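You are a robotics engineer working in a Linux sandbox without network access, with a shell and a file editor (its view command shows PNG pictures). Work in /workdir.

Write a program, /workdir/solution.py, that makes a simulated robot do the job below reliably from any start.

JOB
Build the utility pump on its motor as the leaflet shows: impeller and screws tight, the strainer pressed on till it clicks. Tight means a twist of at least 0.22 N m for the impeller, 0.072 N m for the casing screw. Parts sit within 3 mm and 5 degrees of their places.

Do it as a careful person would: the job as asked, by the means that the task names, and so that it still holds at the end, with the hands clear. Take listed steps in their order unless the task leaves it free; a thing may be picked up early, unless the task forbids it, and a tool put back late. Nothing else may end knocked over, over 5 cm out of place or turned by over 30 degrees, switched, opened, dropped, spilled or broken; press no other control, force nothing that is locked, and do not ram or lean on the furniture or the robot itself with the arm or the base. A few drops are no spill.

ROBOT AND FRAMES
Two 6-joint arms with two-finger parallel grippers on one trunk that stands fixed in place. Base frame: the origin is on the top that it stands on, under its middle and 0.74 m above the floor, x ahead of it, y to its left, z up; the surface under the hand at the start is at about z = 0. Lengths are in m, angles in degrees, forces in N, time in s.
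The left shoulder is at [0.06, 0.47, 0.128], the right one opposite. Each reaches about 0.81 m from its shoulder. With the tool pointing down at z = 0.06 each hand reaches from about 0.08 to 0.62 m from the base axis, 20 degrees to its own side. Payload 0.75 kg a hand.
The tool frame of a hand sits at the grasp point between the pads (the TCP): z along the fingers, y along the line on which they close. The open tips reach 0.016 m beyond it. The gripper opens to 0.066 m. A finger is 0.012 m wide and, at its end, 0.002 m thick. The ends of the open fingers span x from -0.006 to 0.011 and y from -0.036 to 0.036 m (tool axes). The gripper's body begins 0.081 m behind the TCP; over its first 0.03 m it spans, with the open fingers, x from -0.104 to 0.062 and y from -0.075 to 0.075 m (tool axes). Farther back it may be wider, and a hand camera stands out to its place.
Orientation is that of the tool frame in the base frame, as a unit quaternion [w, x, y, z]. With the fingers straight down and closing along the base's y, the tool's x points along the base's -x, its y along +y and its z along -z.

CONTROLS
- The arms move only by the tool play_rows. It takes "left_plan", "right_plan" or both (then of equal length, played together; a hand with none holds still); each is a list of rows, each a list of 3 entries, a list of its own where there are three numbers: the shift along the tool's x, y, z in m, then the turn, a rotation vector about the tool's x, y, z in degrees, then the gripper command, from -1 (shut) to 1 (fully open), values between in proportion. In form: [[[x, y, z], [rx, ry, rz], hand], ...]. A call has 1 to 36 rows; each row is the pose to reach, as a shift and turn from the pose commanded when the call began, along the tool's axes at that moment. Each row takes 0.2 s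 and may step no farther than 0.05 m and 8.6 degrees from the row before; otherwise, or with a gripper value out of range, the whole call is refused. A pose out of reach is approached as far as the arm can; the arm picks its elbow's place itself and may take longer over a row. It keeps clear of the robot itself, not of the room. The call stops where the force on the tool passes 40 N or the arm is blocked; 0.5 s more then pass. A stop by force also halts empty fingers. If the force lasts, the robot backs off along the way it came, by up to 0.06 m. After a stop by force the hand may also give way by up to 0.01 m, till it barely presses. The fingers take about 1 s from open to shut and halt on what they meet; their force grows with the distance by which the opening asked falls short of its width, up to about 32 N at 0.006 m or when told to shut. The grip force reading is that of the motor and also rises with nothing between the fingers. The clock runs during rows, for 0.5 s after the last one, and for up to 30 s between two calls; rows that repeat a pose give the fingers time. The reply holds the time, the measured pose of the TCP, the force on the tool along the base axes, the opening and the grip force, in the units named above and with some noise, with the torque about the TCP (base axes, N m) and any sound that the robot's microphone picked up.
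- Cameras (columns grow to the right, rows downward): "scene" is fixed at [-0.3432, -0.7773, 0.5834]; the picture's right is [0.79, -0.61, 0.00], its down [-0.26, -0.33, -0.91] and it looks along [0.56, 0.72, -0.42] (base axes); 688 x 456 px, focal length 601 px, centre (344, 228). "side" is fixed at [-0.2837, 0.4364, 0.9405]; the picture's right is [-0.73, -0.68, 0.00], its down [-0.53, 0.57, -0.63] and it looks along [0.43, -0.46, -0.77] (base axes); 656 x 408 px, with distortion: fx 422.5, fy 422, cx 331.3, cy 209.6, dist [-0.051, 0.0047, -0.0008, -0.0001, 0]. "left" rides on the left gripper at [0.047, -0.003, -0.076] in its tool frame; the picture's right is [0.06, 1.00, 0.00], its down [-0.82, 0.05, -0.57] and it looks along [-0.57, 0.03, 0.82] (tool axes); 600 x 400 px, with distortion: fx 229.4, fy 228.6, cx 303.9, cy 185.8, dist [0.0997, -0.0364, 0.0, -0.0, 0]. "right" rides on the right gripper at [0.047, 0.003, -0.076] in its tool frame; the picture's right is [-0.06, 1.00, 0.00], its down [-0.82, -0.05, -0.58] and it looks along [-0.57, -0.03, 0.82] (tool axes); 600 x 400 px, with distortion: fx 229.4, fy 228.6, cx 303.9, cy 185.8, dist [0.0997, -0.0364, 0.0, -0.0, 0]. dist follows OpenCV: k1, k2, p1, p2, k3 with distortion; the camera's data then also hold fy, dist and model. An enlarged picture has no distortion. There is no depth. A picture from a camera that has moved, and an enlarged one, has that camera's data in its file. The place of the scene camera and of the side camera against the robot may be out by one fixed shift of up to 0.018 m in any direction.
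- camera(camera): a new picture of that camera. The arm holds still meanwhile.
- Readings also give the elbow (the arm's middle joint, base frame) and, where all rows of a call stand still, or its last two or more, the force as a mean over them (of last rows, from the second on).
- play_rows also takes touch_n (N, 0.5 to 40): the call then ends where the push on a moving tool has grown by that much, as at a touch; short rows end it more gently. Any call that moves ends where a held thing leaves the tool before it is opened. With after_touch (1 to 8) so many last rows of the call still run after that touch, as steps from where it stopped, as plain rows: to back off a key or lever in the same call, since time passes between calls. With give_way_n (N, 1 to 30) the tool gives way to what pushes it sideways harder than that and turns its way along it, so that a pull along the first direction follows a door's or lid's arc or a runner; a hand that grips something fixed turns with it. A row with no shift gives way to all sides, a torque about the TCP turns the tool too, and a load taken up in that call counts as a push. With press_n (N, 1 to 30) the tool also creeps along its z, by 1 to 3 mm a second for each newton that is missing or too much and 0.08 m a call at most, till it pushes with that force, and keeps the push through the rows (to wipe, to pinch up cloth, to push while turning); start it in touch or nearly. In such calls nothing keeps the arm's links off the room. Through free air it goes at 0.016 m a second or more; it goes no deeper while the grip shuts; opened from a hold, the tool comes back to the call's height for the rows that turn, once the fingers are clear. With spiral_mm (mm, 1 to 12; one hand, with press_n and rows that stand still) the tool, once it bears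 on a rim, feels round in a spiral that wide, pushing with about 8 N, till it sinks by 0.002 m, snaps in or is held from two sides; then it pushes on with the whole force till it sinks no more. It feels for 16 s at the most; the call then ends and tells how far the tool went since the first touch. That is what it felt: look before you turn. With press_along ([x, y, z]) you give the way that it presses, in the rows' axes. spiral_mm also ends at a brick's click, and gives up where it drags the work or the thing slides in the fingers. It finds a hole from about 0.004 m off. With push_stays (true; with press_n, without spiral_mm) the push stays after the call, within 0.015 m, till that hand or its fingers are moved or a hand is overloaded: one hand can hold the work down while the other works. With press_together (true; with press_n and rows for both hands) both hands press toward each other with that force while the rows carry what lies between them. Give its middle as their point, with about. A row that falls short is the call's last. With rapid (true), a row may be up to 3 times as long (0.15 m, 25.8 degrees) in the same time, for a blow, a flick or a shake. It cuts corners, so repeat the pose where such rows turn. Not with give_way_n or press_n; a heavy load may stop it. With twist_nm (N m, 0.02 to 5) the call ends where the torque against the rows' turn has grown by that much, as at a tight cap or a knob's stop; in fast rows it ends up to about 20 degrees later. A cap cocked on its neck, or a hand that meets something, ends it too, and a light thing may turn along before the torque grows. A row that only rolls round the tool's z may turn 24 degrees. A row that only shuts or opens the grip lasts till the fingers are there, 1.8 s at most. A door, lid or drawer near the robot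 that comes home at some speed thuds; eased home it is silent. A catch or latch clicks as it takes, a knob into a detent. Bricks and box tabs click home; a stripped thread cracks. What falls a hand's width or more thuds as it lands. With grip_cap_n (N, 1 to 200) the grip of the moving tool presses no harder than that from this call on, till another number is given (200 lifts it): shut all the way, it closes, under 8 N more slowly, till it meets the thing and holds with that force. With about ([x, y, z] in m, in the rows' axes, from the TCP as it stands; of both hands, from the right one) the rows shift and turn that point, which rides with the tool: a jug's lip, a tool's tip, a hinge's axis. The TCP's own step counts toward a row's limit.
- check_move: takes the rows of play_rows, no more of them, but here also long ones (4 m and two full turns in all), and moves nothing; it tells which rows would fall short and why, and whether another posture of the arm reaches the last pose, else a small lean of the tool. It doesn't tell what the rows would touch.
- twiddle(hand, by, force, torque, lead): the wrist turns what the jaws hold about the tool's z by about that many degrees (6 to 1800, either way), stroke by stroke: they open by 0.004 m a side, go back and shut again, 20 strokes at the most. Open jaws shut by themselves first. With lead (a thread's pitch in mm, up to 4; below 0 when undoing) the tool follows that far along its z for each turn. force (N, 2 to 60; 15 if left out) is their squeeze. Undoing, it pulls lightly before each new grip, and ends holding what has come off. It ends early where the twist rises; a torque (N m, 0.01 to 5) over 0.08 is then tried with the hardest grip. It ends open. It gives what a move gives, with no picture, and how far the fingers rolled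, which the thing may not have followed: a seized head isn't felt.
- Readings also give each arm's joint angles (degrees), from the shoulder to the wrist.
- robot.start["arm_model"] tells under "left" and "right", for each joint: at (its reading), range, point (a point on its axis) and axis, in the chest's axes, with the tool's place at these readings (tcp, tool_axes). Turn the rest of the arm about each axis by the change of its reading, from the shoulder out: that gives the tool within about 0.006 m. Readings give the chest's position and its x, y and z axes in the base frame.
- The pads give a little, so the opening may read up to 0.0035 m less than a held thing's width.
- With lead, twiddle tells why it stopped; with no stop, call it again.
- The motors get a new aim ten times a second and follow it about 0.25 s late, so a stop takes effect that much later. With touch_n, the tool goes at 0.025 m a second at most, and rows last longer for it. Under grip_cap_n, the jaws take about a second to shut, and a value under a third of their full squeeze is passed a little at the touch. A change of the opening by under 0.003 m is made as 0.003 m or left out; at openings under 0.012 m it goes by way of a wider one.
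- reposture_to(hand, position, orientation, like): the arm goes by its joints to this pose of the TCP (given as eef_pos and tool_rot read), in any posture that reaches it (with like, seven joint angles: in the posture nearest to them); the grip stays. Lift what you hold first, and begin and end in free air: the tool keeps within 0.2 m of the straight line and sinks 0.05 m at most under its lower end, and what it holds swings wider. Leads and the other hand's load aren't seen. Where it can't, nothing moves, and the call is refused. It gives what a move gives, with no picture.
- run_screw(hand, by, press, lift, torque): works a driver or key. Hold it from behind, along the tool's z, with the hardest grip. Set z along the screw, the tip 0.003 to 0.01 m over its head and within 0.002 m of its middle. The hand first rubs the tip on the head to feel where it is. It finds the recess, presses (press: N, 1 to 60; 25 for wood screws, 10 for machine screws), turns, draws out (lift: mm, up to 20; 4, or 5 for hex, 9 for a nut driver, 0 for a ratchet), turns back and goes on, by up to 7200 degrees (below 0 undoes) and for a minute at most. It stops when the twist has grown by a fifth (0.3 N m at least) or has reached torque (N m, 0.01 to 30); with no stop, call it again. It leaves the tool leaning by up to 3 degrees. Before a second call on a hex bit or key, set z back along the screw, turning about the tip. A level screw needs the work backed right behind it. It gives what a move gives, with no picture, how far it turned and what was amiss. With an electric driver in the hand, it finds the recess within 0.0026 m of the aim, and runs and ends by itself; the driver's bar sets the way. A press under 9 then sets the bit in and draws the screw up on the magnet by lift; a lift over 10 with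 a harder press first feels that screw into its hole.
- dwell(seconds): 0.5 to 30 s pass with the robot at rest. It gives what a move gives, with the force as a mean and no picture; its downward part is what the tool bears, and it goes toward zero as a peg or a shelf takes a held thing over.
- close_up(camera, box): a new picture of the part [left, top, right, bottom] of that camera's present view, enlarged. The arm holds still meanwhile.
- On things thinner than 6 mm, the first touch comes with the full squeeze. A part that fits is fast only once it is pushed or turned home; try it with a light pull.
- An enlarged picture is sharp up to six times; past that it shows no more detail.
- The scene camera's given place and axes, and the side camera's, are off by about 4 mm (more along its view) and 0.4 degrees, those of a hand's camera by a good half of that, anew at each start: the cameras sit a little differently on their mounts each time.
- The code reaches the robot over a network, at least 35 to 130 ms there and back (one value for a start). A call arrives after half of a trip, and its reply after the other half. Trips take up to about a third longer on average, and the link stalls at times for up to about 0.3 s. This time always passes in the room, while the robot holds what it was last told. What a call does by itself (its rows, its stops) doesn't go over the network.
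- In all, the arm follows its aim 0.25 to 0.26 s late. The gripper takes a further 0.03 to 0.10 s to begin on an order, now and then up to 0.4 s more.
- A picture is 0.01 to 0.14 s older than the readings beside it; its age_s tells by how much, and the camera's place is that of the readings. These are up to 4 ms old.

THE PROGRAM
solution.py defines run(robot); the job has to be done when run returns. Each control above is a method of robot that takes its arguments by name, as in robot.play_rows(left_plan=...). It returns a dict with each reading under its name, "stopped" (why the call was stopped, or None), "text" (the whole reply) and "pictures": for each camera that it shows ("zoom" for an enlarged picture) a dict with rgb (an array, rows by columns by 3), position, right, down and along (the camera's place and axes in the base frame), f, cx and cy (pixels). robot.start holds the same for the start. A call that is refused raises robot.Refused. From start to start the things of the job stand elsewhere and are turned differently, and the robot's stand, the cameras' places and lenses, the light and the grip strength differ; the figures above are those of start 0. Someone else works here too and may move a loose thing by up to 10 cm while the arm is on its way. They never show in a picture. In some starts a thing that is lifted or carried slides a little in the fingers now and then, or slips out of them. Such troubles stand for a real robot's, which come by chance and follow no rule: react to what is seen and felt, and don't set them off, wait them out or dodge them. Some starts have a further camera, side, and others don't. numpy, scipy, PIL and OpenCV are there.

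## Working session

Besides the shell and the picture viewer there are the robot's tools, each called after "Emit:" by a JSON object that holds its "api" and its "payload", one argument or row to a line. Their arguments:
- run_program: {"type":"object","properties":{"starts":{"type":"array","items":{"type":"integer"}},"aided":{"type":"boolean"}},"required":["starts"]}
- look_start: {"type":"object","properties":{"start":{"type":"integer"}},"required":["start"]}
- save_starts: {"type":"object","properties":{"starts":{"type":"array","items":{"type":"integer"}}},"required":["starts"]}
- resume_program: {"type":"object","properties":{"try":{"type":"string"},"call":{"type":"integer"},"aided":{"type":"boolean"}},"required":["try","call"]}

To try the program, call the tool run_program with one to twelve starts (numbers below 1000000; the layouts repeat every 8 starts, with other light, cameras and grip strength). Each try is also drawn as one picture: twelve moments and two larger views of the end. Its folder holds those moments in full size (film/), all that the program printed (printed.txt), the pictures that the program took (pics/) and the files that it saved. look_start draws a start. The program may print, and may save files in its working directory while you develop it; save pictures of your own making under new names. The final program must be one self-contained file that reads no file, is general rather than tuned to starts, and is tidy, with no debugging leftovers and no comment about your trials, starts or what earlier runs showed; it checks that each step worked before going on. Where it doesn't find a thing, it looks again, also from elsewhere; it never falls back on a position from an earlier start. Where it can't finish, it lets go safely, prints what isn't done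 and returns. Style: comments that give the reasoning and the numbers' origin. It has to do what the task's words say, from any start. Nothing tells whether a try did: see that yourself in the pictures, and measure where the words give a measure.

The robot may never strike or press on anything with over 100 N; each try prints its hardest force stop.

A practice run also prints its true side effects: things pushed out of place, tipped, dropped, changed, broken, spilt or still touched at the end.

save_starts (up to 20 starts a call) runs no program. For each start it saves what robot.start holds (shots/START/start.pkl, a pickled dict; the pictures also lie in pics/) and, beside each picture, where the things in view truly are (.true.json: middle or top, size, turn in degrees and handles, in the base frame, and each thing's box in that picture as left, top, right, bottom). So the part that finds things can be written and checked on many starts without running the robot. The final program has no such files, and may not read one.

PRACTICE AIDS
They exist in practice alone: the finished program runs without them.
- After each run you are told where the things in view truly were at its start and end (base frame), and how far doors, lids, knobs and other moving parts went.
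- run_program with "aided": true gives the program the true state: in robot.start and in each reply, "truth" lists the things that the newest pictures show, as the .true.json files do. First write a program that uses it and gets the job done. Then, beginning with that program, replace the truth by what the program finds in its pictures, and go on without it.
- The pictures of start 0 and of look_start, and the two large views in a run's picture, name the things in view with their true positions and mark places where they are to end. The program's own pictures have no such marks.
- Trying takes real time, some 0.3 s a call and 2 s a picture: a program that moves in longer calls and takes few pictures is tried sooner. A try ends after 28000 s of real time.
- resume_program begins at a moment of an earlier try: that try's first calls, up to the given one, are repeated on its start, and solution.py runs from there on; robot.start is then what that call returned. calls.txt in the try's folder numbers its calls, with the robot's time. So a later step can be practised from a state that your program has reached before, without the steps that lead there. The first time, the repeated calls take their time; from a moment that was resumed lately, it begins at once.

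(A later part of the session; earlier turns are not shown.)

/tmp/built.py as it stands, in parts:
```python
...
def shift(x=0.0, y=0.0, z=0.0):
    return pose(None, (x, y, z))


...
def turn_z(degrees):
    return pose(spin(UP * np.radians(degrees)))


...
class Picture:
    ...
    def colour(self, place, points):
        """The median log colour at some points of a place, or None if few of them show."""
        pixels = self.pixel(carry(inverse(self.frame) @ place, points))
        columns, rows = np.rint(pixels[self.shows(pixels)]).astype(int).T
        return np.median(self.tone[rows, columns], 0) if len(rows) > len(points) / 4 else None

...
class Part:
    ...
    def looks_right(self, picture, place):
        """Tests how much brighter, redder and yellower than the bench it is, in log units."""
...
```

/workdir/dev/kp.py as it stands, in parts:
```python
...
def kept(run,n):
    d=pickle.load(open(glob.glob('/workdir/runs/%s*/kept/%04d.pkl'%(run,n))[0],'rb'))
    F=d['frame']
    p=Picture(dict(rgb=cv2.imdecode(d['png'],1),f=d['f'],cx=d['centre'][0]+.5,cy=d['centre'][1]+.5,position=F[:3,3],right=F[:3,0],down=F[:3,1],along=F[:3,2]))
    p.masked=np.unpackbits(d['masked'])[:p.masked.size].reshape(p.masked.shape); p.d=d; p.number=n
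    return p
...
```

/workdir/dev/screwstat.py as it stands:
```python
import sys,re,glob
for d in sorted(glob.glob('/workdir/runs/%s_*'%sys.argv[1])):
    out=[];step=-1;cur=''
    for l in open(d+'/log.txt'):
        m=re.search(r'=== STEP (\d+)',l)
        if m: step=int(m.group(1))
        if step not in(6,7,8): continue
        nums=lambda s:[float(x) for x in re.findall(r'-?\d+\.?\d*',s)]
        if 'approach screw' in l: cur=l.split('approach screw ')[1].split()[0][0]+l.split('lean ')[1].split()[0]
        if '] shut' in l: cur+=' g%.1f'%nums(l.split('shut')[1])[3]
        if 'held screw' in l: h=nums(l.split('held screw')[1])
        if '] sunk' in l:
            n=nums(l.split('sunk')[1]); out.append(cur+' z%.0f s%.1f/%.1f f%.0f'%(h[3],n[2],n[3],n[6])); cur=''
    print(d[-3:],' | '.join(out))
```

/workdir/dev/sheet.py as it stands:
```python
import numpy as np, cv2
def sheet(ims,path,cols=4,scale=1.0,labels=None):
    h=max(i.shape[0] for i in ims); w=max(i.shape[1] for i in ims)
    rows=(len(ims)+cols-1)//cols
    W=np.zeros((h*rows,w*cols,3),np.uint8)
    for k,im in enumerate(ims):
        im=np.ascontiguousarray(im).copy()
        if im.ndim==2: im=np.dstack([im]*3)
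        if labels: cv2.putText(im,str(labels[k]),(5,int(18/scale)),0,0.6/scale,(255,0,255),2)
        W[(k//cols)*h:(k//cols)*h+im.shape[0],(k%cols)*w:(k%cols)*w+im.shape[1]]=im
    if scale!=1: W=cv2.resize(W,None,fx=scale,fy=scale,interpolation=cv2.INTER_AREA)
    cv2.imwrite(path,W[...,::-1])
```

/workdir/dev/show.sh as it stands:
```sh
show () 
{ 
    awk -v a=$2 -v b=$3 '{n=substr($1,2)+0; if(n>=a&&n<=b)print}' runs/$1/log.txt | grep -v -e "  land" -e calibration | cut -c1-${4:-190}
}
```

```bash
cd /workdir; cat src/e_cell.py
```

```text
from d_parts import *  # BUILD-DROP


# ---------------------------------------------------------------------------------------
# The work place: what is where, and how to get about in it
# ---------------------------------------------------------------------------------------

BENCH_LOW, BENCH_HIGH = (-0.22, -0.62), (0.5, 0.62)  # a little more than the arms reach
# An outline in the right place has 0.5 to 0.9 of its length on edges, a wrong one under 0.3.
FAIR, SURE = 0.35, 0.5


class NoWay(Trouble):
    """An arm has not moved, as it would not have got there."""


def upright(place):
    return shift(*place[:3, 3]) @ turn_z(bearing(place[:3, 0]))


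def apart(place, other):
    return float(np.linalg.norm((place - other)[:2, 3]))


def hand_points(opening):
    """Points on the hand's hull in the tool's frame. The fingers are (z, least x, most x, y
    beyond the pad). The box that the robot's description gives for the body shows in the
    scene camera as a cross: the fingers' rail, a bracket ahead and the camera behind."""
    points = [(x, side * (opening / MM / 2 + y), z) for side in (1, -1)
              for z, low, high, out in ((16, -1, 9, 2), (-10, -11, 14, 14), (-30, -19, 17, 38), (-55, -25, 20, 42))
              for x in (low, high) for y in (0, out)]
    for low, high, half, bottom in ((-38, 38, 75, -81), (-104, -50, 35, -98), (45, 62, 20, -72)):
        points += [(x, y, z) for x in np.linspace(low, high, 5) for y in np.linspace(-half, half, 9) for z in (bottom, -140)]
    return np.array(points) * MM


def candidates(overhead, part, keep=3):
    """Where a picture, turned to look straight down, has the part's outline and colour."""
    eye, height = overhead.frame[:3, 3], part.rests + part.top
    guesses = [inverse(overhead.frame) @ shift(*eye[:2], height) @ turn_z(turn) for turn in part.turns]
    found = []
    for value, guess, ray in slide_search(overhead, part.outline, guesses, np.inf, keep=12):
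        place = overhead.frame @ pose(guess[:3, :3], ray * (eye[2] - height)) @ shift(z=-part.top)
        if value > 0.12 and part.looks_right(overhead, place):
            if all(apart(place, other) > part.radius for other in found):
                found.append(place)
    return found[:keep]


def fit_turn(picture, part, seen, spread):
    """Fits a nearly round part anew, at the turn that suits its key best."""
    return locate(picture, part.shape, [best_turn(picture, part.key, seen.place)], 0, spread)


def fit_motor(picture, guess):
    """Fits the motor from a poor guess: first its round body, then the turn of its ears."""
    seen = locate(picture, MOTOR_BODY, nearer_and_farther(picture, guess, 0.08), 0.04, leeway(20, 20, 5), level=False)
    return fit_turn(picture, MOTOR, seen, leeway(20, 20, 5, 3))


class Cell:
    """Only one arm works at a time; the other is parked at its side of the bench."""

    def __init__(self, robot):
        self.calibration = Calibration()
        self.arms = [Arm(robot, name, self.calibration) for name in ("left", "right")]
        self.places = {}  # where each thing on the bench was last seen
        self.misses = []  # (part, place) where a close look showed nothing of it
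        self.built = {}  # the parts on the motor, with poses in its frame

    @property
    def motor(self):
        return self.calibration.motor()

    # ----- getting about

    def obstacles(self, without=()):
        """The posts that take in what stands on the bench."""
        things = [(part, self.motor if part is MOTOR else upright(place)) for part, place in self.places.items()]
        things += [(part, self.motor @ place) for part, place in self.built.items()]
        return [(place @ at, half, radius, place[2, 3] + top)
                for part, place in things if part not in without for at, half, radius, top in part.hull]

    def room_at(self, points, without=()):
        """The least distance from some points to anything on the bench."""
        least = 1.0
        for place, half, radius, top in self.obstacles(without):
            beyond = np.maximum(np.abs(carry(inverse(place), points)[:, :2]) - half, 0)
            least = min(least, np.maximum(np.linalg.norm(beyond, axis=1) - radius, points[:, 2] - top).min())
        return least

    def clearance(self, arm, poses, opening=None, without=()):
        """The same for a hand and its load, in any of some poses."""
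        points = hand_points(arm.opening if opening is None else opening)
        if arm.load:
            points = np.r_[points, carry(arm.load.held, arm.load.part.foot)]
        return self.room_at(np.concatenate([carry(place, points) for place in poses]), without)

    def route(self, arm, goal, below):
        """The lowest way to a pose, straight or up, across and down, that keeps 15 mm from
        everything (or as much as its ends do). The robot must not meet itself on it, nor on
        a way `below` its end."""
        start = arm.tool
        first, last = (min(self.clearance(arm, [end]) - 2 * MM, 15 * MM) for end in (start, goal))

        def lifted(end, height):
            return arm.within_reach(shift(z=max(0, height - end[2, 3])) @ end)

        def ways():
            yield [(goal, max(first, last))]
            for height in np.arange(min(start[2, 3], goal[2, 3]) + 0.02, 0.33, 0.025):
                yield [(lifted(start, height), first), (lifted(goal, height), 15 * MM), (goal, last)]
            # The mast stands at the origin, so a detour ahead of it may be the only way.
            for ahead in (0.16, 0.24):
                corner = arm.within_reach(pose(goal[:3, :3], (ahead, (start[1, 3] + goal[1, 3]) / 2, 0.24)))
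                yield [(lifted(start, 0.24), first), (corner, 15 * MM), (lifted(goal, 0.24), 15 * MM), (goal, last)]

        clear, toward_mast = 0, unit(goal[:3, 3] * (-1, -1, 0)) * 12 * MM  # a landing swerves that much
        for way in ways():
            path = [arm.joints]
            for corner, needed in way:
                leg = arm.line(corner, path[-1])
                if leg is None or self.clearance(arm, [arm.tool_at(joints) for joints in leg]) < needed:
                    break
                path += leg
            else:
                clear += 1  # low ways that differ by a little would all meet the robot alike
                onward = [path[-1]]
                for step in (-UP * below, -UP * below + toward_mast, toward_mast):
                    onward += arm.line(shift(*step) @ goal, onward[-1]) or []
                if (clear % 3 == 1 or len(way) > 3) and arm.would_reach(path[1:] + onward):
                    return path[1:]
        return None

    def go(self, arm, goals, opening=None, below=0.0):
        """Goes to the first of several poses that it can get to."""
        if arm.adrift:
            arm.anchor()
        for goal in goals:
            if arm.room(goal) > 1 and self.clearance(arm, [goal], opening) > 4 * MM:
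                path = self.route(arm, goal, below)
                if path:
                    return arm.follow(path, opening)
        raise NoWay(f"the {arm.name} arm finds no clear way")

    def park(self, arm):
        """Out of the other arm's way, and higher than anything on the bench."""
        spot = hand_pose((0.26, 0.42 * arm.side, 0.28), 0)
        if apart(arm.tool, spot) > 0.03 or arm.tool[2, 3] < 0.25:
            self.go(arm, [spot])

    def travel(self, arm, goals, opening=None, below=0.0):
        for other in self.arms:
            if other is not arm:
                self.park(other)
        self.go(arm, goals, opening, below)

    def look_at(self, arm, point, distance, turn=0.0, lean=0.0):
        """Takes the open hand to where its camera has a clear view of a point."""
        heading = arm.outward(point) + turn
        self.travel(arm, [arm.view(point, distance, heading, lean + more) for more in (0, 10, 20, 30)], OPENING)

    def nearest_first(self, place):
        return sorted(self.arms, key=lambda arm: apart(place, shift(*arm.chain.shoulder)))

    # ----- calibrating

    def read_fingers(self, arm):
        """Measures how the camera sits on the hand from where the finger tips show."""
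        picture = arm.snap((carry(arm.tool, (0, 0, 5 * MM)), 0.065))
        picture.masked[:] = 0
        seen = locate(picture, finger_shape(arm.opening), nearer_and_farther(picture, arm.tool, 0.1),
                      8 * MM, leeway(4, 4, 0.3, 0.3), level=False)
        seen.place = inverse(picture.frame) @ seen.place
        floor = np.r_[[0.3 * MM] * 3, np.radians([1.0] * 3)]
        return seen.score > SURE and self.calibration.update(
            lambda values: inverse(arm.errors(values)[2]), seen, arm.first, floor)

    def screens(self, arm):
        """What may hide other things from a hand's camera: the parts built on, and its load."""
        built = [(part.shape, self.motor @ place) for part, place in self.built.items()]
        return built + ([(arm.load.part.shape, arm.tool @ arm.load.held)] if arm.load else [])

    def take_in(self, arm, picture, seen):
        """Corrects the calibration by a fit of the motor, if enough of that shows."""
        if seen.score < 0.4 or seen.count < 100:
            return False
        seen.place = inverse(picture.frame) @ seen.place
        self.calibration.loosen(arm.first, 0.05)
        return self.calibration.update(
            lambda values: inverse(arm.camera_at(arm.joints, values)) @ self.calibration.motor(values),
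            seen, arm.first, np.r_[[0.15 * MM] * 3, np.radians([0.35, 0.35, 0.15])])

    def read_motor(self, arm):
        """Keeps the calibration true in the posture that an arm has at the motor."""
        picture = arm.snap((self.motor[:3, 3], 0.125))
        return self.take_in(arm, picture, locate(picture, MOTOR.shape, [self.motor], 8 * MM, leeway(4, 4, 1, 1.5),
                                                 self.screens(arm), level=False))

    def find_motor(self, arm):
        """Looks along the middle of the bench until the motor shows with all its ears."""
        for x, y in ((0.16, 0.05), (0.24, 0.1), (0.14, -0.06), (0.14, 0.18), (0.28, -0.04)):
            target = np.array([x, y, MOTOR.rests])
            self.look_at(arm, target, 0.29)
            for rough in candidates(arm.snap().overhead(1 * MM, BENCH_LOW, BENCH_HIGH), MOTOR, 2):
                if apart(rough, shift(*target)) > 0.2:
                    continue
                self.look_at(arm, rough[:3, 3], 0.28)
                seen = fit_motor(arm.snap((rough[:3, 3], 0.17)), rough)
                if seen.score > 0.45:
                    self.calibration.place_motor(shift(z=MOTOR.rests - seen.place[2, 3]) @ seen.place)
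                    self.places[MOTOR] = self.motor
                    return
        raise Trouble("the motor is nowhere to be seen")

    def calibrate(self, arm):
        """Views the motor from postures unlike enough to tell the joints' errors apart.

        One false fit at the outset would make the true ones after it look false. If
        several are turned down, it therefore starts afresh, with the views that follow.
        """
        views = ((0.26, 0, 0), (0.24, -60, 0), (0.2, -30, 20), (0.24, 0, 30), (0.2, 30, 20),
                 (0.24, 60, 0), (0.18, 0, 5), (0.24, 30, 0), (0.24, -30, 0), (0.28, 0, 15))
        outset = self.calibration.values.copy(), self.calibration.doubt.copy()
        good, bad = 0, 0
        for distance, turn, lean in views * 3:
            try:
                self.look_at(arm, self.motor[:3, 3], distance, turn, lean)
            except NoWay:
                continue
            if good < 3:
                picture = arm.snap((self.motor[:3, 3], 0.16))
                taken = self.take_in(arm, picture, fit_motor(picture, self.motor))
            else:
                taken = self.read_motor(arm)
            good, bad = good + taken, bad + (not taken)
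            if good == 7:
                log(arm.name, "errors", self.calibration.values[arm.first:arm.first + 18] * np.r_[[1e3] * 3, [57.3] * 9, [1e3] * 3, [57.3] * 3], "motor", self.calibration.values[36:] * [1e3, 1e3, 1e3, 57.3])  # BUILD-DROP
                return
            if bad > max(good, 1):
                log("calibration starts afresh")  # BUILD-DROP
                self.calibration.values, self.calibration.doubt = (each.copy() for each in outset)
                good, bad = 0, 0
        raise Trouble(f"the {arm.name} hand's camera can't make out the motor")

    # ----- finding the parts

    def identify(self, arm, part, rough):
        """Fits a part in a close picture of a rough place; the wrong colour halves its score."""
        picture = arm.snap(*part.spots(rough, 0.03))
        guesses = [rough @ turn_z(turn) for turn in part.turns]
        if part is GASKET:  # someone may have moved it from its rails to the bench
            guesses.append(shift(z=-part.rests) @ rough)
        screens = [(part.stands_in.shape, shift(*rough[:2, 3]))] if part.stands_in else []
        spread = leeway(5, 3, 1.5 if part.stands_in else 0.5, 4)
        seen = locate(picture, part.shape, guesses, 0.02, spread, screens)
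        if part.key:
            seen = fit_turn(picture, part, seen, spread)
        seen.score *= 1.0 if part.looks_right(picture, seen.place) else 0.5
        log("identify", part.name, "%.2f" % seen.score, seen.count, seen.place[:3, 3] / MM, "%.0f" % bearing(seen.place[:3, 0]))  # BUILD-DROP
        return seen

    def viewpoints(self, near):
        """Hand poses to search from. The fingers leave a strip clear in the picture, 0.17 m
        deep on the bench, so the hands look inward from steps of a little less than that."""
        if near is not None:
            for distance, turn in ((0.32, 0), (0.3, 60), (0.3, -60)):
                arm = self.nearest_first(near)[0]
                heading = arm.outward(near[:3, 3]) + turn
                yield arm, [arm.view(near[:3, 3], distance, heading, lean) for lean in (0, 15, 30)]
        for strips in (((0.17, 0.1), (0.17, 0.24), (0.2, 0.38), (0.25, 0.5)),
                       ((0.26, 0.44), (0.24, 0.31), (0.1, 0.17), (0.26, 0.03), (0.27, 0.6))):
            for arm in self.arms:
                for x, y in strips:
                    yield arm, [hand_pose((x, y * arm.side, z), -90 * arm.side, lean)
                                for z, lean in ((0.29, 0), (0.26, 0), (0.29, 15))]

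    def search(self, parts, near=None):
        """Looks over the bench, first `near` a place, till it is sure of each part. Larger
        parts should come first, as smaller ones can be mistaken for a piece of them."""
        scores = dict.fromkeys(parts, FAIR)
        for arm, goals in self.viewpoints(near):
            wanted = [part for part in parts if scores[part] < SURE]
            if not wanted:
                break
            try:
                self.travel(arm, goals, OPENING)
            except NoWay:
                continue
            overhead = arm.snap().overhead(1 * MM, BENCH_LOW, BENCH_HIGH)
            for part in wanted:
                for rough in candidates(overhead, part):
                    if scores[part] >= SURE or any(apart(rough, place) < min(other.radius, 0.03) + part.radius
                                                   for other, place in self.places.items()
                                                   if other not in (part, part.stands_in, SCREW)):
                        continue
                    seen = self.identify(arm, part, rough)
                    seen.score -= 0.15 * sum(apart(seen.place, place) < 0.02 for missed, place in self.misses if missed is part)
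                    if seen.score > scores[part]:
                        scores[part], self.places[part] = seen.score, seen.place
```

```bash
cd /workdir; python3 dev/screwstat.py 063 2>&1 | head -3; for s in 74 82 90; do grep -h "approach screw" runs/063_start$s/log.txt | cut -c1-70 | tr '\n' ';'; echo; done; awk '$1>=416 && $1<=421' runs/073_start106/moves.txt | cut -c1-220 | head; head -c 400 runs/073_start106/moves.txt; sed -n '/def sink(/,/def sink_to/p;/def rise/,/def come_down/p' src/c_arm.py | head -60
```

```text
t70 r8 g1.3 z56 s-35.7/0.5 f2 | r16 g-0.1 z57 s-37.0/-0.8 f3 | r0 g0.8 z56 s-35.8/0.4 f3
t71 
t72 r8 g0.2 z57 s-36.4/-0.2 f3 | r16 g1.1 z58 s-35.6/0.6 f3 | l16 g2.0 z55 s-37.0/-0.8 f4
[392 462s] approach screw right lean 16 turn -1;[478 528s] approach screw left lean 16 turn 25;[516 570s] approach screw right lean 0 turn -2;[750 909s] approach screwdriver left lean 0 turn 11;[759 918s] approach screwdriver left lean 0 turn 11;
[398 492s] approach screw right lean 16 turn -1;[444 555s] approach screw left lean 16 turn 0;[460 582s] approach screw right lean 24 turn -1;[518 633s] approach screw right lean 0 turn 40;[793 1032s] approach screwdriver left lean 0 turn 8;
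[396 510s] approach screw right lean 16 turn -1;[468 608s] approach screw left lean 16 turn 0;[533 669s] approach screw right lean 0 turn 40;[796 1073s] approach screwdriver left lean 0 turn 9;
417 left 3 93.840 42.952 54.358 3.106 63.307 -0.558 93.615 43.549 54.497 3.118 63.518 -0.984 0.0244 0.5 -2.3 4.0 0.15 -0.06 -0.04
418 left 2 93.840 43.151 54.999 3.108 62.467 -0.562 93.614 43.575 55.315 3.125 62.685 -0.946 0.0244 0.7 -2.3 4.1 0.12 -0.11 0.0
419 left 1 93.840 43.241 55.262 3.109 62.113 -0.564 93.603 43.850 55.373 3.230 62.432 -1.006 0.0244 1.2 1.0 5.0 0.12 -0.06 -0.05
420 left 2 93.840 43.241 55.262 3.109 62.113 -0.564 93.648 44.197 55.268 3.211 62.678 -0.870 0.0078 1.0 4.9 1.65 0.16 -0.02 -0.1
421 left 11 93.672 41.001 49.444 3.265 69.050 -0.952 93.635 42.934 50.677 3.130 68.854 -0.864 0.0078 0.5 2.5 -5.0 -0.11 0.01 0.02
4 right 4 14.214 -29.164 107.000 0.020 101.154 14.320 14.139 -28.304 107.045 -0.098 101.340 14.073 0.0659 6.3 0.1 4.5 -0.01 0.15 0.06
7 left 12 77.407 6.284 66.369 -0.006 106.232 0.307 77.361 6.421 67.593 -0.032 106.355 0.953 0.0659 -2.6 9.4 -7.2 0.1 0.12 0.06
10 left 3 83.377 -1.130 77.005 0.012 102.645 0.548 83.294 -0.067 77.121 0.002 102.992 0.791 0.0659 2.2 -11.0 4.8 0.12 0.01 0.14
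13 left 2 8    def sink(self, depth, pace=3 * MM, **options):
        """Moves the aim straight down (or up) from where it is."""
        count = int(abs(depth) / pace) + 1
        aims = [self.aim]
        for _ in range(count):
            aims.append(aims[-1] + self.shifting(self.joints + aims[-1] - self.aim, -UP * depth / count))
        return self.play(aims[1:], **options)

    def sink_to(self, height, point=(0, 0, 0)):
    def rise(self, height, pace=12 * MM):
        """Goes straight up, as far as it can. The first row takes off any strain and takes
        up the joints' friction; left to itself, the hand would swerve by some 5 mm."""
        path = [self.joints]
        count = int(height / pace) + 1
        for _ in range(count):
            step = self.shifting(path[-1], UP * height / count)
            if self.chain.room(path[-1] + step) < min(0, self.chain.room(path[-1])):
                # At the end of its reach the hand can only rise by coming in as well.
                step = self.shifting(path[-1], (UP + self.inward(self.tool)) * height / count)
            path.append(path[-1] + step)
        return self.play([joints + self.lead(joints, self.shifting(joints, 10 * MM * UP)) for joints in path])

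    def glide(self, aim, rows, **options):
        """Changes the aim evenly over some rows, and gives the joints time to follow."""
        return self.play([self.aim + (aim - self.aim) * min(1, (i + 1) / rows) for i in range(rows + 1)], **options)

    def come_down(self, goal, point, height):
```

```bash
cd /workdir; grep -h "TROUBLE.*slipped out" runs/*/log.txt | sed 's/.*TROUBLE//' | sort | uniq -c; grep -l "thud" runs/0[4-7]*/log.txt | tr '\n' ' '; echo; source dev/show.sh; grep -n TROUBLE runs/073_start10[035]/log.txt | cut -c1-130
```

```text
runs/047_start36/log.txt runs/057_start69/log.txt runs/063_start72/log.txt runs/073_start106/log.txt 
runs/073_start100/log.txt:199:[183 185s] TROUBLE fit the seal seat the seal seat doesn't show on the motor as it should
runs/073_start103/log.txt:711:[906 1254s] TROUBLE check the second screw the screwdriver has shifted in the fingers
runs/073_start103/log.txt:788:[980 1349s] TROUBLE put the screwdriver back the hole for the screwdriver doesn't show
runs/073_start103/log.txt:799:[991 1358s] TROUBLE put the screwdriver back the hole for the screwdriver doesn't show
runs/073_start103/log.txt:809:[1001 1366s] TROUBLE put the screwdriver back the hole for the screwdriver doesn't show
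runs/073_start103/log.txt:820:[1012 1376s] TROUBLE put the screwdriver back the hole for the screwdriver doesn't show
runs/073_start105/log.txt:601:[862 1085s] TROUBLE bring the screwdriver within reach the screwdriver is nowhere to be seen
runs/073_start105/log.txt:604:[925 1149s] TROUBLE bring the screwdriver within reach the screwdriver is nowhere to be seen
```

```bash
cd /workdir; source dev/show.sh; show 073_start103 975 1030 130 | head -60; ls runs/073_start103/pics | awk -F_ '$1>=975 && $1<=1030' | grep png | tr '\n' ' '; cat dev/ss.py | head -30
```

```text
[977 1344s]     locate 0.33 225 [-2.12  0.1   0.93] [ 0.06  1.89 -0.21]
[977 1344s]     locate 0.65 241 [-3.21  0.21  1.04] [ 0.17  3.08 -0.04]
[977 1344s] held screwdriver 0.65 [ 3.76 -0.11 84.39] [-3.2   0.13] open 33.3
[977 1344s]     locate 0.53 137 [0.05 0.76 0.01] [-0.04 -0.03  0.03]
[977 1344s] line up [ 0.1  -5.29 41.46]
[980 1349s]     locate 0.66 236 [-0.01  0.04  0.01] [0.02 0.01 0.05]
[980 1349s] held screwdriver 0.66 [ 3.78 -0.07 84.38] [-3.21  0.11] open 33.3
[980 1349s]     locate 0.30 154 [-0.33 -0.11  0.02] [-0.02  0.02 -1.41]
[980 1349s] TROUBLE put the screwdriver back the hole for the screwdriver doesn't show
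[985 1353s]     locate 0.53 355 [-0.07  0.11  0.21] [-0.39 -0.16 -0.07]
[988 1354s]     locate 0.66 236 [ 0.   -0.    0.01] [-0.   -0.   -0.01]
[988 1354s] held screwdriver 0.66 [ 3.78 -0.07 84.37] [-3.21  0.11] open 33.3
[988 1354s]     locate 0.51 134 [-0.23  0.61 -0.  ] [-0.03 -0.04  0.12]
[988 1354s] line up [ 2.3  -0.06 42.2 ]
[991 1358s]     locate 0.67 236 [-0.01  0.02 -0.01] [0.01 0.01 0.  ]
[991 1358s] held screwdriver 0.67 [ 3.78 -0.05 84.38] [-3.22  0.1 ] open 33.3
[991 1358s]     locate 0.34 155 [-0.07 -0.31  0.02] [ 0.02 -0.01 -1.23]
[991 1358s] TROUBLE put the screwdriver back the hole for the screwdriver doesn't show
[996 1363s]     locate 0.54 358 [ 0.05 -0.65 -0.24] [-0.49 -0.12  0.02]
[999 1364s]     locate 0.66 235 [-0.01 -0.01 -0.  ] [-0.01  0.01 -0.02]
[999 1364s] held screwdriver 0.66 [ 3.79 -0.07 84.39] [-3.22  0.11] open 33.3
[999 1364s]     locate 0.48 135 [-0.19  1.03  0.  ] [-0.03 -0.05  0.02]
[999 1364s] line up [ 0.    0.5  41.82]
[1001 1366s]     locate 0.67 237 [-0.01  0.01  0.  ] [0.01 0.   0.03]
[1001 1366s] held screwdriver 0.67 [ 3.8  -0.06 84.38] [-3.23  0.1 ] open 33.3
[1001 1366s]     locate 0.33 151 [0.05 0.07 0.01] [ 0.05 -0.03 -1.33]
[1001 1366s] TROUBLE put the screwdriver back the hole for the screwdriver doesn't show
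[1006 1370s]     locate 0.54 355 [ 0.07  0.01 -0.02] [-0.45 -0.14 -0.02]
[1009 1372s]     locate 0.67 237 [ 0.   -0.03  0.01] [-0.02 -0.01 -0.05]
[1009 1372s] held screwdriver 0.67 [ 3.8  -0.08 84.37] [-3.22  0.12] open 33.3
[1009 1372s]     locate 0.49 132 [-0.05  0.66  0.01] [-0.04 -0.03  0.02]
[1009 1372s] line up [-0.45  0.27 43.35]
[1012 1376s]     locate 0.66 237 [0.   0.02 0.  ] [ 0.01 -0.    0.04]
[1012 1376s] held screwdriver 0.66 [ 3.79 -0.06 84.37] [-3.22  0.11] open 33.3
[1012 1376s]     locate 0.29 153 [-0.2   0.12  0.02] [ 0.02  0.01 -1.43]
[1012 1376s] TROUBLE put the screwdriver back the hole for the screwdriver doesn't show
[1017 1380s]     locate 0.58 361 [-0.11 -0.42  3.29] [-0.31 -0.32  0.05]
[1020 1381s]     locate 0.66 237 [ 0.  0. -0.] [ 0.    0.   -0.03]
[1020 1381s] held screwdriver 0.66 [ 3.79 -0.06 84.38] [-3.22  0.1 ] open 33.3
[1020 1381s]     locate 0.52 134 [0.05 0.06 0.01] [0.07 0.01 0.44]
[1020 1381s] line up [ 0.04 -0.07 42.13]
[1022 1384s]     locate 0.67 253 [-1.71  0.01  0.42] [ 0.01  1.46 -0.02]
[1022 1384s] held screwdriver 0.67 [ 5.48 -0.04 83.86] [-4.67  0.09] open 33.3
[1022 1384s]     locate 0.45 153 [ 0.52  0.73 -0.02] [ 0.04 -0.04 -0.24]
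[1022 1384s] line up [ 0.7  -2.77 15.11]
[1025 1387s]     locate 0.67 274 [-3.02 -0.03  0.52] [-0.02  2.68 -0.  ]
[1025 1387s] held screwdriver 0.67 [ 8.45 -0.07 83.09] [-7.34  0.11] open 33.3
[1025 1387s]     locate 0.48 158 [ 0.02 -0.08 -0.03] [ 0.01 -0.04 -0.15]
[1025 1387s] line up [ 0.38 -2.66  5.93]
[1029 1393s]     locate 0.68 270 [0.01 0.04 0.02] [ 0.03 -0.    0.03]
[1029 1393s] held screwdriver 0.68 [ 8.44 -0.03 83.07] [-7.34  0.07] open 33.3
[1029 1393s]     locate 0.41 165 [-0.34  0.1  -0.  ] [-0.05 -0.   -0.09]
[1029 1393s] line up [-0.24  0.13  5.74]
1000_zoom.png 1002_zoom.png 1007_zoom.png 1024_zoom.png 975_zoom.png 978_zoom.png 982_zoom.png 985_zoom.png 992_zoom.png 995_zoom.png import sys,glob,cv2; sys.path[:0]=['/workdir/dev']
from sheet import sheet
# ss.py run first last [cols] [scale]
run=glob.glob('/workdir/runs/%s*'%sys.argv[1])[0]; a,b=int(sys.argv[2]),int(sys.argv[3])
fs=[f for f in sorted(glob.glob(run+'/seen/*.jpg')) if a<=int(f.split('/')[-1][:4])<=b]
cols=int(sys.argv[4]) if len(sys.argv)>4 else 3; sc=float(sys.argv[5]) if len(sys.argv)>5 else 1
print(len(fs)); sheet([cv2.imread(f)[...,::-1] for f in fs[:24]],'/workdir/v/a.png',cols,sc)
```

```bash
cd /workdir; python3 dev/ss.py 073_start103 977 985 3 0.8; cat src/d_parts.py | sed -n '1,161p' | grep -n -e STAND -e "^def " | head -40
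```

```text
6
9:def post(top, radius, at=(0, 0), half=0):
51:def round_shape(circles, tubes=(), sides=()):
57:def rings(*radii):
61:def block_shape(length, width, top):
68:def vanes(z):
76:def handle_ring(z, half):
84:def is_black(bright, red, yellow):
151:STAND = Part("driver's stand", block_shape(60, 60, 36) + round_shape([(36, 3.74)]), 42, 36, block_shape(60, 60, 0.01),
161:              turns=range(0, 180, 10), rests=5, stands_in=STAND, view=[(42, 65)])
```

View /workdir/v/a.png

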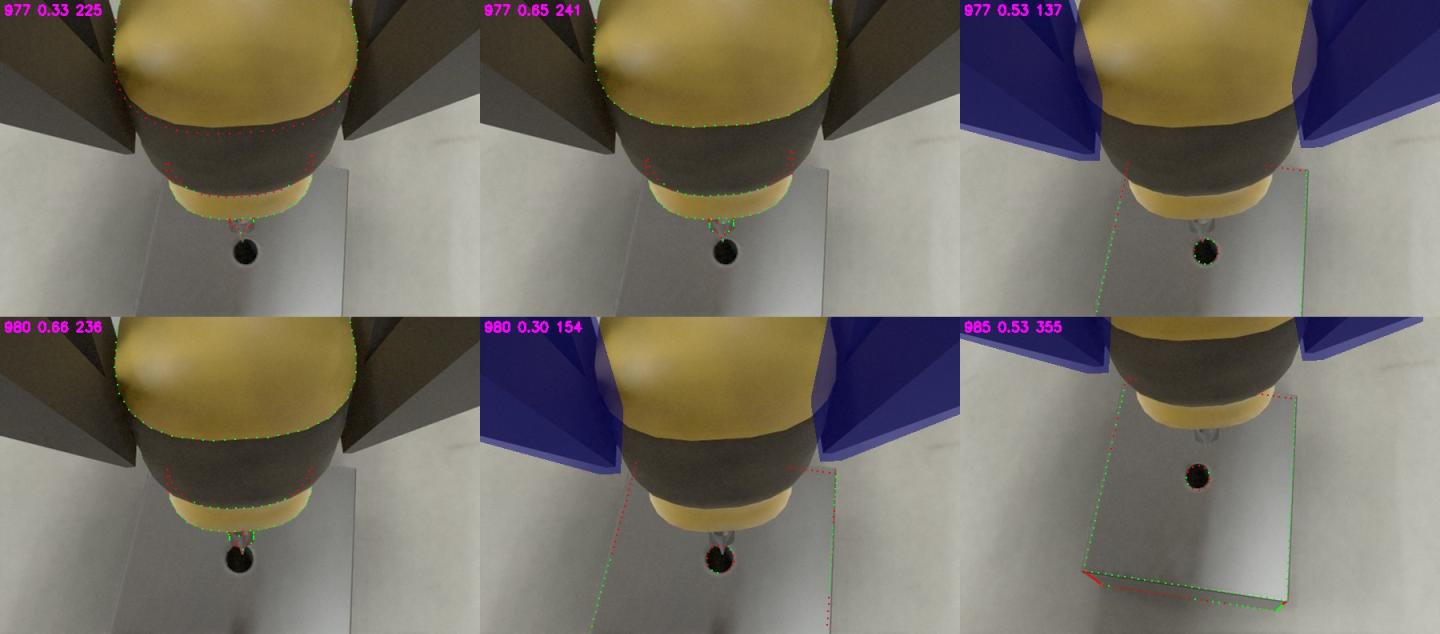

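```bash
cd /workdir; grep -n -i -e "identify screwdriver" -e "STEP 1[23]" -e "STEP 1 " runs/073_start105/log.txt | cut -c1-130; grep -h "identify screwdriver" runs/073_start1*/log.txt | cut -c1-80 | awk '{print $5}' | tr '\n' ' '; sed -n '84,161p' src/d_parts.py
```

```text
138:[133 115s] identify screwdriver 0.30 161 [  27.96 -311.26    8.21] 82
140:[142 125s] === STEP 1 fit the seal seat cpu 28
600:[802 1025s] === STEP 12 bring the screwdriver within reach cpu 85
603:[916 1139s] identify screwdriver 0.29 163 [  28.92 -311.78    8.8 ] -98
606:[951 1174s] identify screwdriver 0.73 150 [  28.39 -310.44    6.23] 82
608:[951 1174s] === STEP 13 tighten the first screw cpu 103
0.72 0.68 0.71 0.40 0.70 0.68 0.30 0.29 0.73 0.70 0.70 0.77 0.69 0.70 0.67 def is_black(bright, red, yellow):
    return bright < -0.3 and abs(red) < 0.25


# The motor's origin is on top of its flange, with x toward the back ear. The ears aren't
# evenly spaced, so the casing fits in one way only.
EARS = [polar(60, degrees)[:2] for degrees in (0, 125, -125)]
MOTOR_EARS = Shape(tubes=[(*ear, 0, 7.1, -14, 0) for ear in EARS] + [(0, 0, 0, 54.5, -14.2, 0)],
                   circles=[(*ear, z, r) for ear in EARS for z, r in ((-0.1, 7.1), (-0.6, 2.7))],
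                   sides=[(*ear, 7.1, -14, 0) for ear in EARS])
MOTOR_BODY = round_shape(
    [(0, 54.45), (-14.2, 54.45), (8.95, 39.35), (8.95, 41.4), (27.5, 3), (1.9, 15.35), (1.9, 12.05)],
    [(39.35, 43.5, 0, 6), (39.35, 41.4, 0, 8.95), (0, 4, 0, 27.5), (12.05, 15.35, 0, 1.9), (0, 54.5, -14.2, 0)],
    [(4, 1, 20), (54.45, -14.2, 0)])
MOTOR = Part("motor", MOTOR_BODY + MOTOR_EARS, 54.5, 27.5, rings(54.5, 40.4), 4, (28, 0), key=MOTOR_EARS, rests=100,
             # The jig's plate and blocks, the flange with its spigot, the shaft and the ears.
             hull=[post(-86, 0, half=(86, 91)), post(-45, 76), post(10, 54.5), post(27.5, 20)]
             + [post(0, 9, ear) for ear in EARS])

SEAT = Part("seal seat", round_shape([(10, 10.83), (10, 5.33), (9.2, 4.5), (0.3, 11)],
                                     [(4.5, 11, 0, 9.2), (5.33, 10.83, 0, 10)], [(11, 1, 9)]),
            11, 10, rings(11, 5), face=(8, 10), tint=lambda bright, red, yellow: bright > 0.1 and abs(red) < 0.2)

SEAL = Part("shaft seal", round_shape([(11, 9.39), (11, 5.22), (10.2, 4.38), (8.5, 9.5), (0.3, 9.5)],
                                      [(4.38, 9.5, 0, 10.2), (5.22, 9.39, 0, 11)], [(9.5, 1, 10)]),
            9.5, 11, rings(9.5), face=(7.3, 11), tint=is_black)

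IMPELLER = Part("impeller", vanes(10.85) + round_shape([(0, 28), (1.75, 28), (11.25, 7.5), (11.25, 4.3)],
                                                       [(0, 28, 0, 1.75), (4.3, 7.5, 0, 11.7), (22, 23, 0, 8)]),
                28, 12, vanes(0), 10.85, (17, 6), lambda bright, red, yellow: yellow > 0.05 and red < 0.25,
                turns=range(0, 45, 5), view=[(6, 72)])

# The gasket is round, so its turn is taken to be that of the two rails that it lies on.
RAILS = Shape(lines=[((-54.6, y, 0), (54.6, y, 0)) for y in (-29.7, -22, 22, 29.7)])
GASKET = Part("gasket", round_shape([(z, r) for z in (0, 3.6) for r in (43.4, 49)], [(43.4, 49, 0, 3.6)]),
              49, 3.6, rings(43.4, 49), 3, (46.2, 3), lambda bright, red, yellow: red > 0.3, key=RAILS, rests=14)

OUTLET = round_shape([(82, 12.1)], [(0, 12, 40, 82)], [(12.2, 51, 65), (12.8, 67, 80)])
CASING_KEY = Shape(tubes=[(*ear, 0, 7.4, 0, 35.2) for ear in EARS] + [(0, 0, 0, 50, 0, 35.6)],
                   circles=[(*ear, z, r) for ear in EARS for z, r in ((35.2, 7.4), (35.2, 2.84), (0, 7.4))],
                   sides=[(*ear, 7.4, 0, 35.2) for ear in EARS],
                   limbs=[(turn_z(-65) @ pose(spin([0, np.pi / 2, 0]), UP * 18.8 * MM), OUTLET)])
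CASING = Part("casing", CASING_KEY + round_shape(
    [(35.3, 50), (0, 50), (49.5, 13.9), (49.5, 18.8), (35.7, 18.8)], [(13.9, 18.8, 35.6, 49.5)],
    [(50, 0, 35.6), (18.8, 35.6, 49.5)]),
    50, 50, rings(50), 35.6, (35, 35.6), is_black, key=CASING_KEY, view=[(28, 150)],
    # Its body, its neck, its ears with the screws that are to stand in them, and its outlet.
    hull=[post(36, 50), post(50, 19)] + [post(46, 8, ear) for ear in EARS] + [post(33, 16, polar(out, -65)) for out in (56, 73)])
# The top of one of the casing's ears, with the chamfer that leads into its hole.
EAR_TOP = round_shape([(0, 7.5), (0, 3.8), (-0.9, 2.88)], [(3.8, 7.5, -50, 0), (2.88, 7.5, -50, -0.9)], [(7.5, -30, 0)])

STRAINER = Part("strainer", round_shape([(0, 26), (24, 25.1), (22.5, 26), (7, 26)],
                                        [(0, 26, 0, 22.5), (0, 25.1, 0, 24)], [(26, 0, 22.5)]),
                26, 24, rings(25.5), face=(15, 24), tint=lambda bright, red, yellow: max(abs(red), abs(yellow)) < 0.15)

HOLDER_HOLES = (-40, 0, 40)
HOLDER = Part("screw holder", block_shape(125, 40, 24) + Shape(circles=[(x, 0, 24, 3) for x in HOLDER_HOLES]),
              62, 24, block_shape(125, 40, 0.01), face=(14, 24), tint=lambda bright, red, yellow: abs(red) < 0.2,
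              turns=range(0, 180, 5), view=[(24, 130)],
              hull=[post(24, 0, half=(63, 20)), post(53, 10, half=(40, 0))])  # the block, and the screws in it
SHANK = 45 * MM
# Only its tip's short edge tells which way a screw leans from the camera, so that counts six times.
SCREW = Part("screw", round_shape([(45, 4.5), (47.8, 4.5), (49.1, 3.6), (49.1, 2.88)] + [(0.3, 2.53)] * 6,
                                  [(0, 2.53, 0, 45), (0, 4.5, 45, 47.8), (0, 3.6, 47.8, 49.1)],
                                  [(2.53, 1, 45), (4.5, 45, 47.8)]),
             4.5, 49.1, rests=4, stands_in=HOLDER, view=[(0, 20), (47, 16)])

STAND = Part("driver's stand", block_shape(60, 60, 36) + round_shape([(36, 3.74)]), 42, 36, block_shape(60, 60, 0.01),
             face=(20, 36), tint=lambda bright, red, yellow: abs(red) < 0.2, turns=range(0, 90, 5), view=[(36, 85)])
# The driver's handle shows where its colours meet and at its collar. Its bit is a
# four-pointed star whose blades lie square to the handle's flats.
STAR = [polar(1.0 if corner % 2 else 2.65, 45 * corner, 1.3) for corner in range(9)]
DRIVER = Part("screwdriver", handle_ring(89.25, 16.83) + handle_ring(57.1, 13.15) + handle_ring(48.07, 14.02)
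              + Shape(lines=list(zip(STAR, STAR[1:])))
              + round_shape([(15.4, 3)], [(0, 15.6, 70, 88), (0, 14.5, 89.5, 93), (0, 11, 93, 97), (0, 13.6, 63, 70),
                                          (0, 12, 50, 63), (0, 13, 46.5, 47.5), (0, 2.9, 12, 44)], [(3, 4, 42)]),
              17, 99, handle_ring(0, 17), 90, (8, 96), lambda bright, red, yellow: yellow > 0.45,
              turns=range(0, 180, 10), rests=5, stands_in=STAND, view=[(42, 65)])
```

```bash
cd /workdir; source dev/show.sh; show 073_start105 133 133 130; show 073_start105 916 916 130;  show 073_start105 951 951 130; python3 - <<'E'
import sys,glob,cv2; sys.path[:0]=['/workdir/dev']
from sheet import sheet
fs=[f for n in (133,916,951) for f in sorted(glob.glob('/workdir/runs/073_start105/seen/%04d*.jpg'%n))]
print(fs); sheet([cv2.imread(f)[...,::-1] for f in fs],'/workdir/v/a.png',3,0.9)
E
cat dev/kp.py; sed -n '1,50p' src/d_parts.py | sed -n '9,50p'
```

```text
[133 115s]     locate 0.59 161 [-0.47 -3.76  3.21] [-0.07 -0.18  1.53]
[133 115s] identify screwdriver 0.30 161 [  27.96 -311.26    8.21] 82
[916 1139s]     locate 0.58 163 [-4.26  0.6   3.8 ] [-0.01  0.04 91.67]
[916 1139s] identify screwdriver 0.29 163 [  28.92 -311.78    8.8 ] -98
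[951 1174s]     locate 0.73 150 [ 2.88 -1.35  1.23] [-0.62 -0.95 12.01]
[951 1174s] identify screwdriver 0.73 150 [  28.39 -310.44    6.23] 82
[951 1174s] CHECKPOINT s12 call 951
[951 1174s] === STEP 13 tighten the first screw cpu 103
['/workdir/runs/073_start105/seen/0133_095.jpg', '/workdir/runs/073_start105/seen/0916_254.jpg', '/workdir/runs/073_start105/seen/0951_255.jpg']
import sys; sys.path[:0]=['/workdir/src','/workdir/dev']
import pickle,glob
from g_job import *
import b_vision,e_cell,f_hands,g_job,c_arm,a_log
a_log.STATE['file']='/tmp/kp.log'
for m in (b_vision,): m.show=lambda *a,**k:None
def kept(run,n):
    d=pickle.load(open(glob.glob('/workdir/runs/%s*/kept/%04d.pkl'%(run,n))[0],'rb'))
    F=d['frame']
    p=Picture(dict(rgb=cv2.imdecode(d['png'],1),f=d['f'],cx=d['centre'][0]+.5,cy=d['centre'][1]+.5,position=F[:3,3],right=F[:3,0],down=F[:3,1],along=F[:3,2]))
    p.masked=np.unpackbits(d['masked'])[:p.masked.size].reshape(p.masked.shape); p.d=d; p.number=n
    return p
def motor_of(d):
    x,y,z,t=d['values'][36:]; return pose(spin(UP*t),(x,y,z))
def post(top, radius, at=(0, 0), half=0):
    """An upright box with round corners, as (place, half its straight sides, the corners' radius, its top)."""
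    return shift(*np.array(at[:2]) * MM), np.array(half) * MM, radius * MM, top * MM


class Part:
    """A thing on the bench: how to know it, and how much room it takes.

    outline, top  its edges as they show from straight above, and their height
    face, tint    a ring (radius, z) on it, and a test of that ring's colour against the bench's
    turns         the turns worth trying, for a part that isn't round
    key           edges that tell the turn of a part that is nearly round
    rests         how high its foot stands above the bench
    stands_in     what holds it upright there
    hull          the posts that take in all of it, if one of its radius and height doesn't
    view          spots on its axis, as (z, size), that a picture of it has to take in
    """

    def __init__(self, name, shape, radius, height, outline=None, top=None, face=(0, 0), tint=None,
                 turns=(0,), key=None, rests=0, stands_in=None, hull=None, view=None):
        self.name, self.shape, self.outline, self.tint = name, shape, outline, tint
        self.turns, self.key, self.stands_in = turns, key, stands_in
        self.radius, self.height, self.rests = radius * MM, height * MM, rests * MM
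        self.top, self.hull = (top or height) * MM, hull or [post(height, radius)]
        self.view = np.array(view or [(height / 2, 2.4 * radius + 13)]) * MM
        self.foot = np.array([at[:3, 3] + polar(reach, degrees) for degrees in range(0, 360, 20)
                              for at, _, reach, _ in ([post(0, 3)] if stands_in else self.hull)])  # a shank is thin
        self.face = np.array([polar(face[0], degrees, face[1]) for degrees in range(0, 360, 10)]) * MM
        self.around = np.array([polar(radius * 1.2 + 12, degrees, -rests) for degrees in range(0, 360, 10)]) * MM

    def spots(self, place, more=0.0):
        return [(carry(place, UP * z), size + more) for z, size in self.view]

    def looks_right(self, picture, place):
        """Tests how much brighter, redder and yellower than the bench it is, in log units."""
        own, bench = picture.colour(place, self.face), picture.colour(place, self.around)
        if own is None or bench is None:
            return False
        red, green, blue = own - bench
        return self.tint is None or self.tint(green, red - green, green - blue)
```

View /workdir/v/a.png

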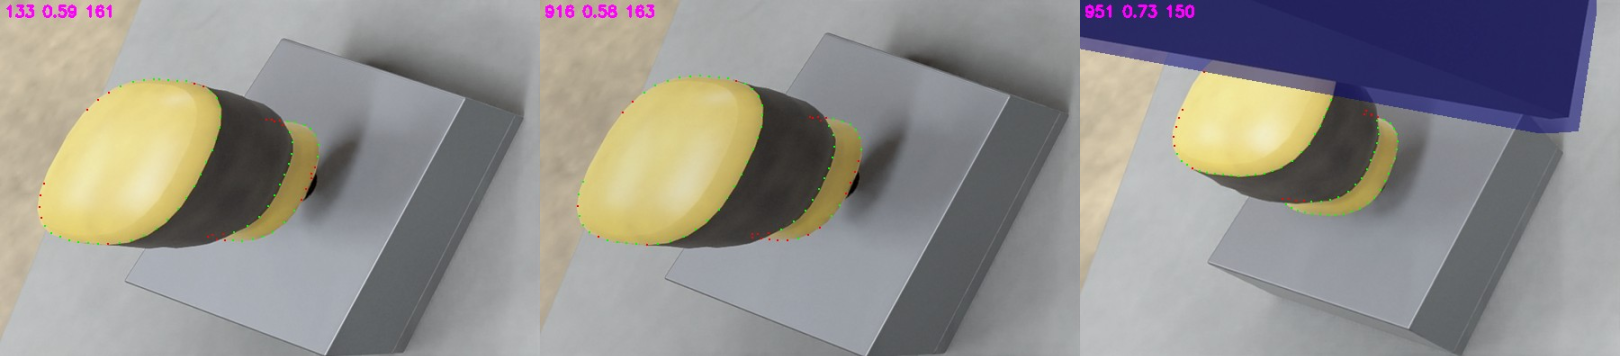

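```bash
cd /workdir; cat > dev/colours.py <<'E'
import sys,re,glob; sys.path[:0]=['/workdir/dev']
from kp import *
P={p.name:p for p in (SEAT,SEAL,IMPELLER,GASKET,CASING,STRAINER,HOLDER,DRIVER)}
R={k:[] for k in P}
for d in sorted(glob.glob('/workdir/runs/063_*')+glob.glob('/workdir/runs/073_*')+glob.glob('/workdir/runs/057_*')):
    prev=0
    for l in open(d+'/log.txt'):
        m=re.match(r'\[(\d+) \d+s\]\s+locate (\S+)',l)
        if m: prev=float(m.group(2))
        m=re.match(r'\[(\d+) \d+s\] identify (.+?) (\d\.\d+) (\d+) \[(.*)\] (-?\d+)',l)
        if not m or prev<0.5: continue
        try: p=kept(d.split('/')[-1],int(m.group(1)))
        except Exception as e: continue
        part=P[m.group(2)]; place=shift(*np.array(m.group(5).split(),float)*MM)@turn_z(float(m.group(6)))
        o,b=p.colour(place,part.face),p.colour(place,part.around)
        if o is None or b is None: R[part.name].append((np.nan,)*3+(d[-3:],prev,False)); continue
        r,g,bl=o-b; R[part.name].append((g,r-g,g-bl,d[-3:],prev,part.looks_right(p,place)))
for k,v in R.items():
    a=np.array([x[:3] for x in v]); f=lambda c:'%.2f..%.2f(%.2f)'%(np.nanmin(c),np.nanmax(c),np.nanmedian(c))
    print(k,len(v),'bright',f(a[:,0]),'red',f(a[:,1]),'yellow',f(a[:,2]),[(x[3],x[4],np.round(x[:3],2).tolist()) for x in v if not x[5]])
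E
python3 dev/colours.py
```

```text
seal seat 38 bright 0.19..0.49(0.38) red -0.03..0.03(0.01) yellow -0.05..0.01(-0.00) []
shaft seal 36 bright -0.82..-0.66(-0.79) red -0.02..0.03(0.01) yellow -0.04..-0.01(-0.03) []
impeller 36 bright -0.46..0.12(-0.26) red 0.03..0.08(0.06) yellow 0.11..0.19(0.15) []
gasket 36 bright -0.57..-0.43(-0.51) red 0.65..0.78(0.75) yellow 0.09..0.17(0.15) []
casing 37 bright -0.77..-0.45(-0.57) red -0.01..0.02(0.00) yellow -0.07..-0.02(-0.04) []
strainer 36 bright 0.06..0.14(0.11) red -0.03..-0.00(-0.02) yellow -0.05..-0.02(-0.03) []
screw holder 85 bright -0.48..0.27(-0.10) red -0.07..0.25(-0.02) yellow -0.25..0.23(-0.05) [('t69', 0.53, [-0.47999998927116394, 0.25, -0.05999999865889549])]
screwdriver 40 bright 0.26..0.93(0.63) red 0.02..0.16(0.14) yellow 0.25..0.64(0.58) [('t57', 0.61, [0.7099999785423279, 0.07000000029802322, 0.25]), ('t57', 0.74, [0.5899999737739563, 0.07000000029802322, 0.4300000071525574]), ('105', 0.59, [0.6899999976158142, 0.10000000149011612, 0.3700000047683716]), ('105', 0.58, [0.7599999904632568, 0.029999999329447746, 0.38999998569488525]), ('110', 0.7, [0.5799999833106995, 0.05999999865889549, 0.44999998807907104])]
```

```bash
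cd /workdir; source dev/show.sh; show 073_start100 150 235 130 | grep -v locate | head -42; echo; grep -n "TROUBLE" runs/073_start1{02,10,11}/log.txt | cut -c1-80
```

```text
[150 145s] approach seal seat left lean 0 turn 2
[158 155s] shut 21.3 [ 1.87 -0.7   1.18] [ 0.98 -2.31  3.8 ]
[162 160s] held seal seat 0.54 [ 1.49  0.06 20.32] [-2.01 -0.17] open 21.3
[163 160s] line up [-0.29  2.64 52.46]
[167 166s] held seal seat 0.57 [ 1.58  0.05 20.02] [-1.72 -0.  ] open 21.3
[168 166s] line up [ 0.24  0.16 32.83]
[169 168s]   push 0 [ 0.33  0.19 28.23] [0.9 0.3 4.4]
[170 170s]   push 0 [ 0.31 -0.34 23.42] [ 1.6 -1.3  2.3]
[171 171s]   push 0 [-0.   -0.17 18.63] [ 0.6 -1.3  3.5]
[172 172s]   push 0 [ 0.18 -0.03 14.02] [-0.4 -0.4  4.2]
[173 174s]   push 0 [ 0.24 -0.61  8.82] [ 0.6 -1.3  5.2]
[174 175s]   push 0 [ 0.12 -0.37  4.01] [ 1.2 -0.5  3.6]
[175 177s]   push 0 [ 0.01 -0.33  0.88] [ 0.7 -1.4  3.1]
[176 178s]   push 0 [-0.19 -0.24  0.48] [ 0.92 -1.27  3.52]
[177 180s]   push 5 [ 0.13 -0.28 -0.01] [ 0.6 -0.2  6.4]
[178 181s]   push 10 [ 0.24 -0.45 -0.31] [-0.2  0.1 11.1]
[183 185s] on motor seal seat 0.35 [-0.39  0.65 -0.21] [-0.12  0.3  -0.24] high -2.0
[183 185s] TROUBLE fit the seal seat the seal seat doesn't show on the motor as it should
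[187 190s] on motor seal seat 0.40 [-0.23  0.39 -0.45] [0.07 0.13 0.01] high -1.8
[189 190s] on motor seal seat 0.37 [-0.37  0.56 -0.36] [ 0.03  0.3  -0.5 ] high -2.3
[189 190s] CHECKPOINT s1 call 189
[189 190s] === STEP 2 fit the shaft seal cpu 42
[191 196s] approach shaft seal left lean 0 turn 0
[198 204s] shut 18.0 [ 1.13 -1.33  0.3 ] [ 0.23 -1.37  4.83]
[202 208s] held shaft seal 0.51 [ 1.63  0.13 21.3 ] [-2.17 -0.29] open 18.0
[203 208s] line up [-1.2   2.86 39.29]
[209 218s] held shaft seal 0.58 [ 1.7   0.09 20.72] [ 0.18 -0.13] open 18.0
[210 218s] line up [-0.11  0.3  23.11]
[211 220s]   push 0 [-1.42  2.88 16.5 ] [-2.5 10.2 -0.4]
[212 222s]   push 0 [-1.32  2.78 16.5 ] [-0.4  4.2 10.3]
[217 226s] held shaft seal 0.50 [ 1.57  0.13 21.4 ] [-2.11 -0.27] open 18.0
[218 226s] line up [-0.17  1.31 41.33]
[220 228s] held shaft seal 0.54 [ 1.68  0.13 21.11] [-1.88 -0.28] open 18.0
[221 228s] line up [-0.41  0.08 22.06]
[222 230s]   push 0 [-1.05  0.2  17.77] [ 0.1 -0.7  3.2]
[223 232s]   push 0 [-0.96 -0.1  14.78] [ 3.  -3.5  9.1]
[224 233s]   push 0 [-0.74 -0.34 14.5 ] [ 3.2 -5.7 11.3]
[225 235s]   push 5 [-0.34 -0.52 12.71] [-1.5  5.6  6.4]
[226 236s]   push 10 [-0.5  -0.73 10.52] [ 0.3  0.9 12.2]
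[227 238s]   push 15 [-0.25 -0.75  8.9 ] [-0.1  5.2 14. ]
[228 239s]   push 20 [ 0.04 -0.54  3.37] [ 2.5 -4.4 19. ]
[229 240s]   push 20 [-0.12 -0.59 -0.97] [ 1.3 -3.1 17.6]

runs/073_start102/log.txt:370:[344 454s] TROUBLE fit the casing the casing doesn
runs/073_start102/log.txt:443:[403 528s] TROUBLE put the first screw in the righ
runs/073_start110/log.txt:260:[243 248s] TROUBLE fit the shaft seal the shaft se
runs/073_start111/log.txt:663:[785 999s] TROUBLE run the third screw down the fi
```

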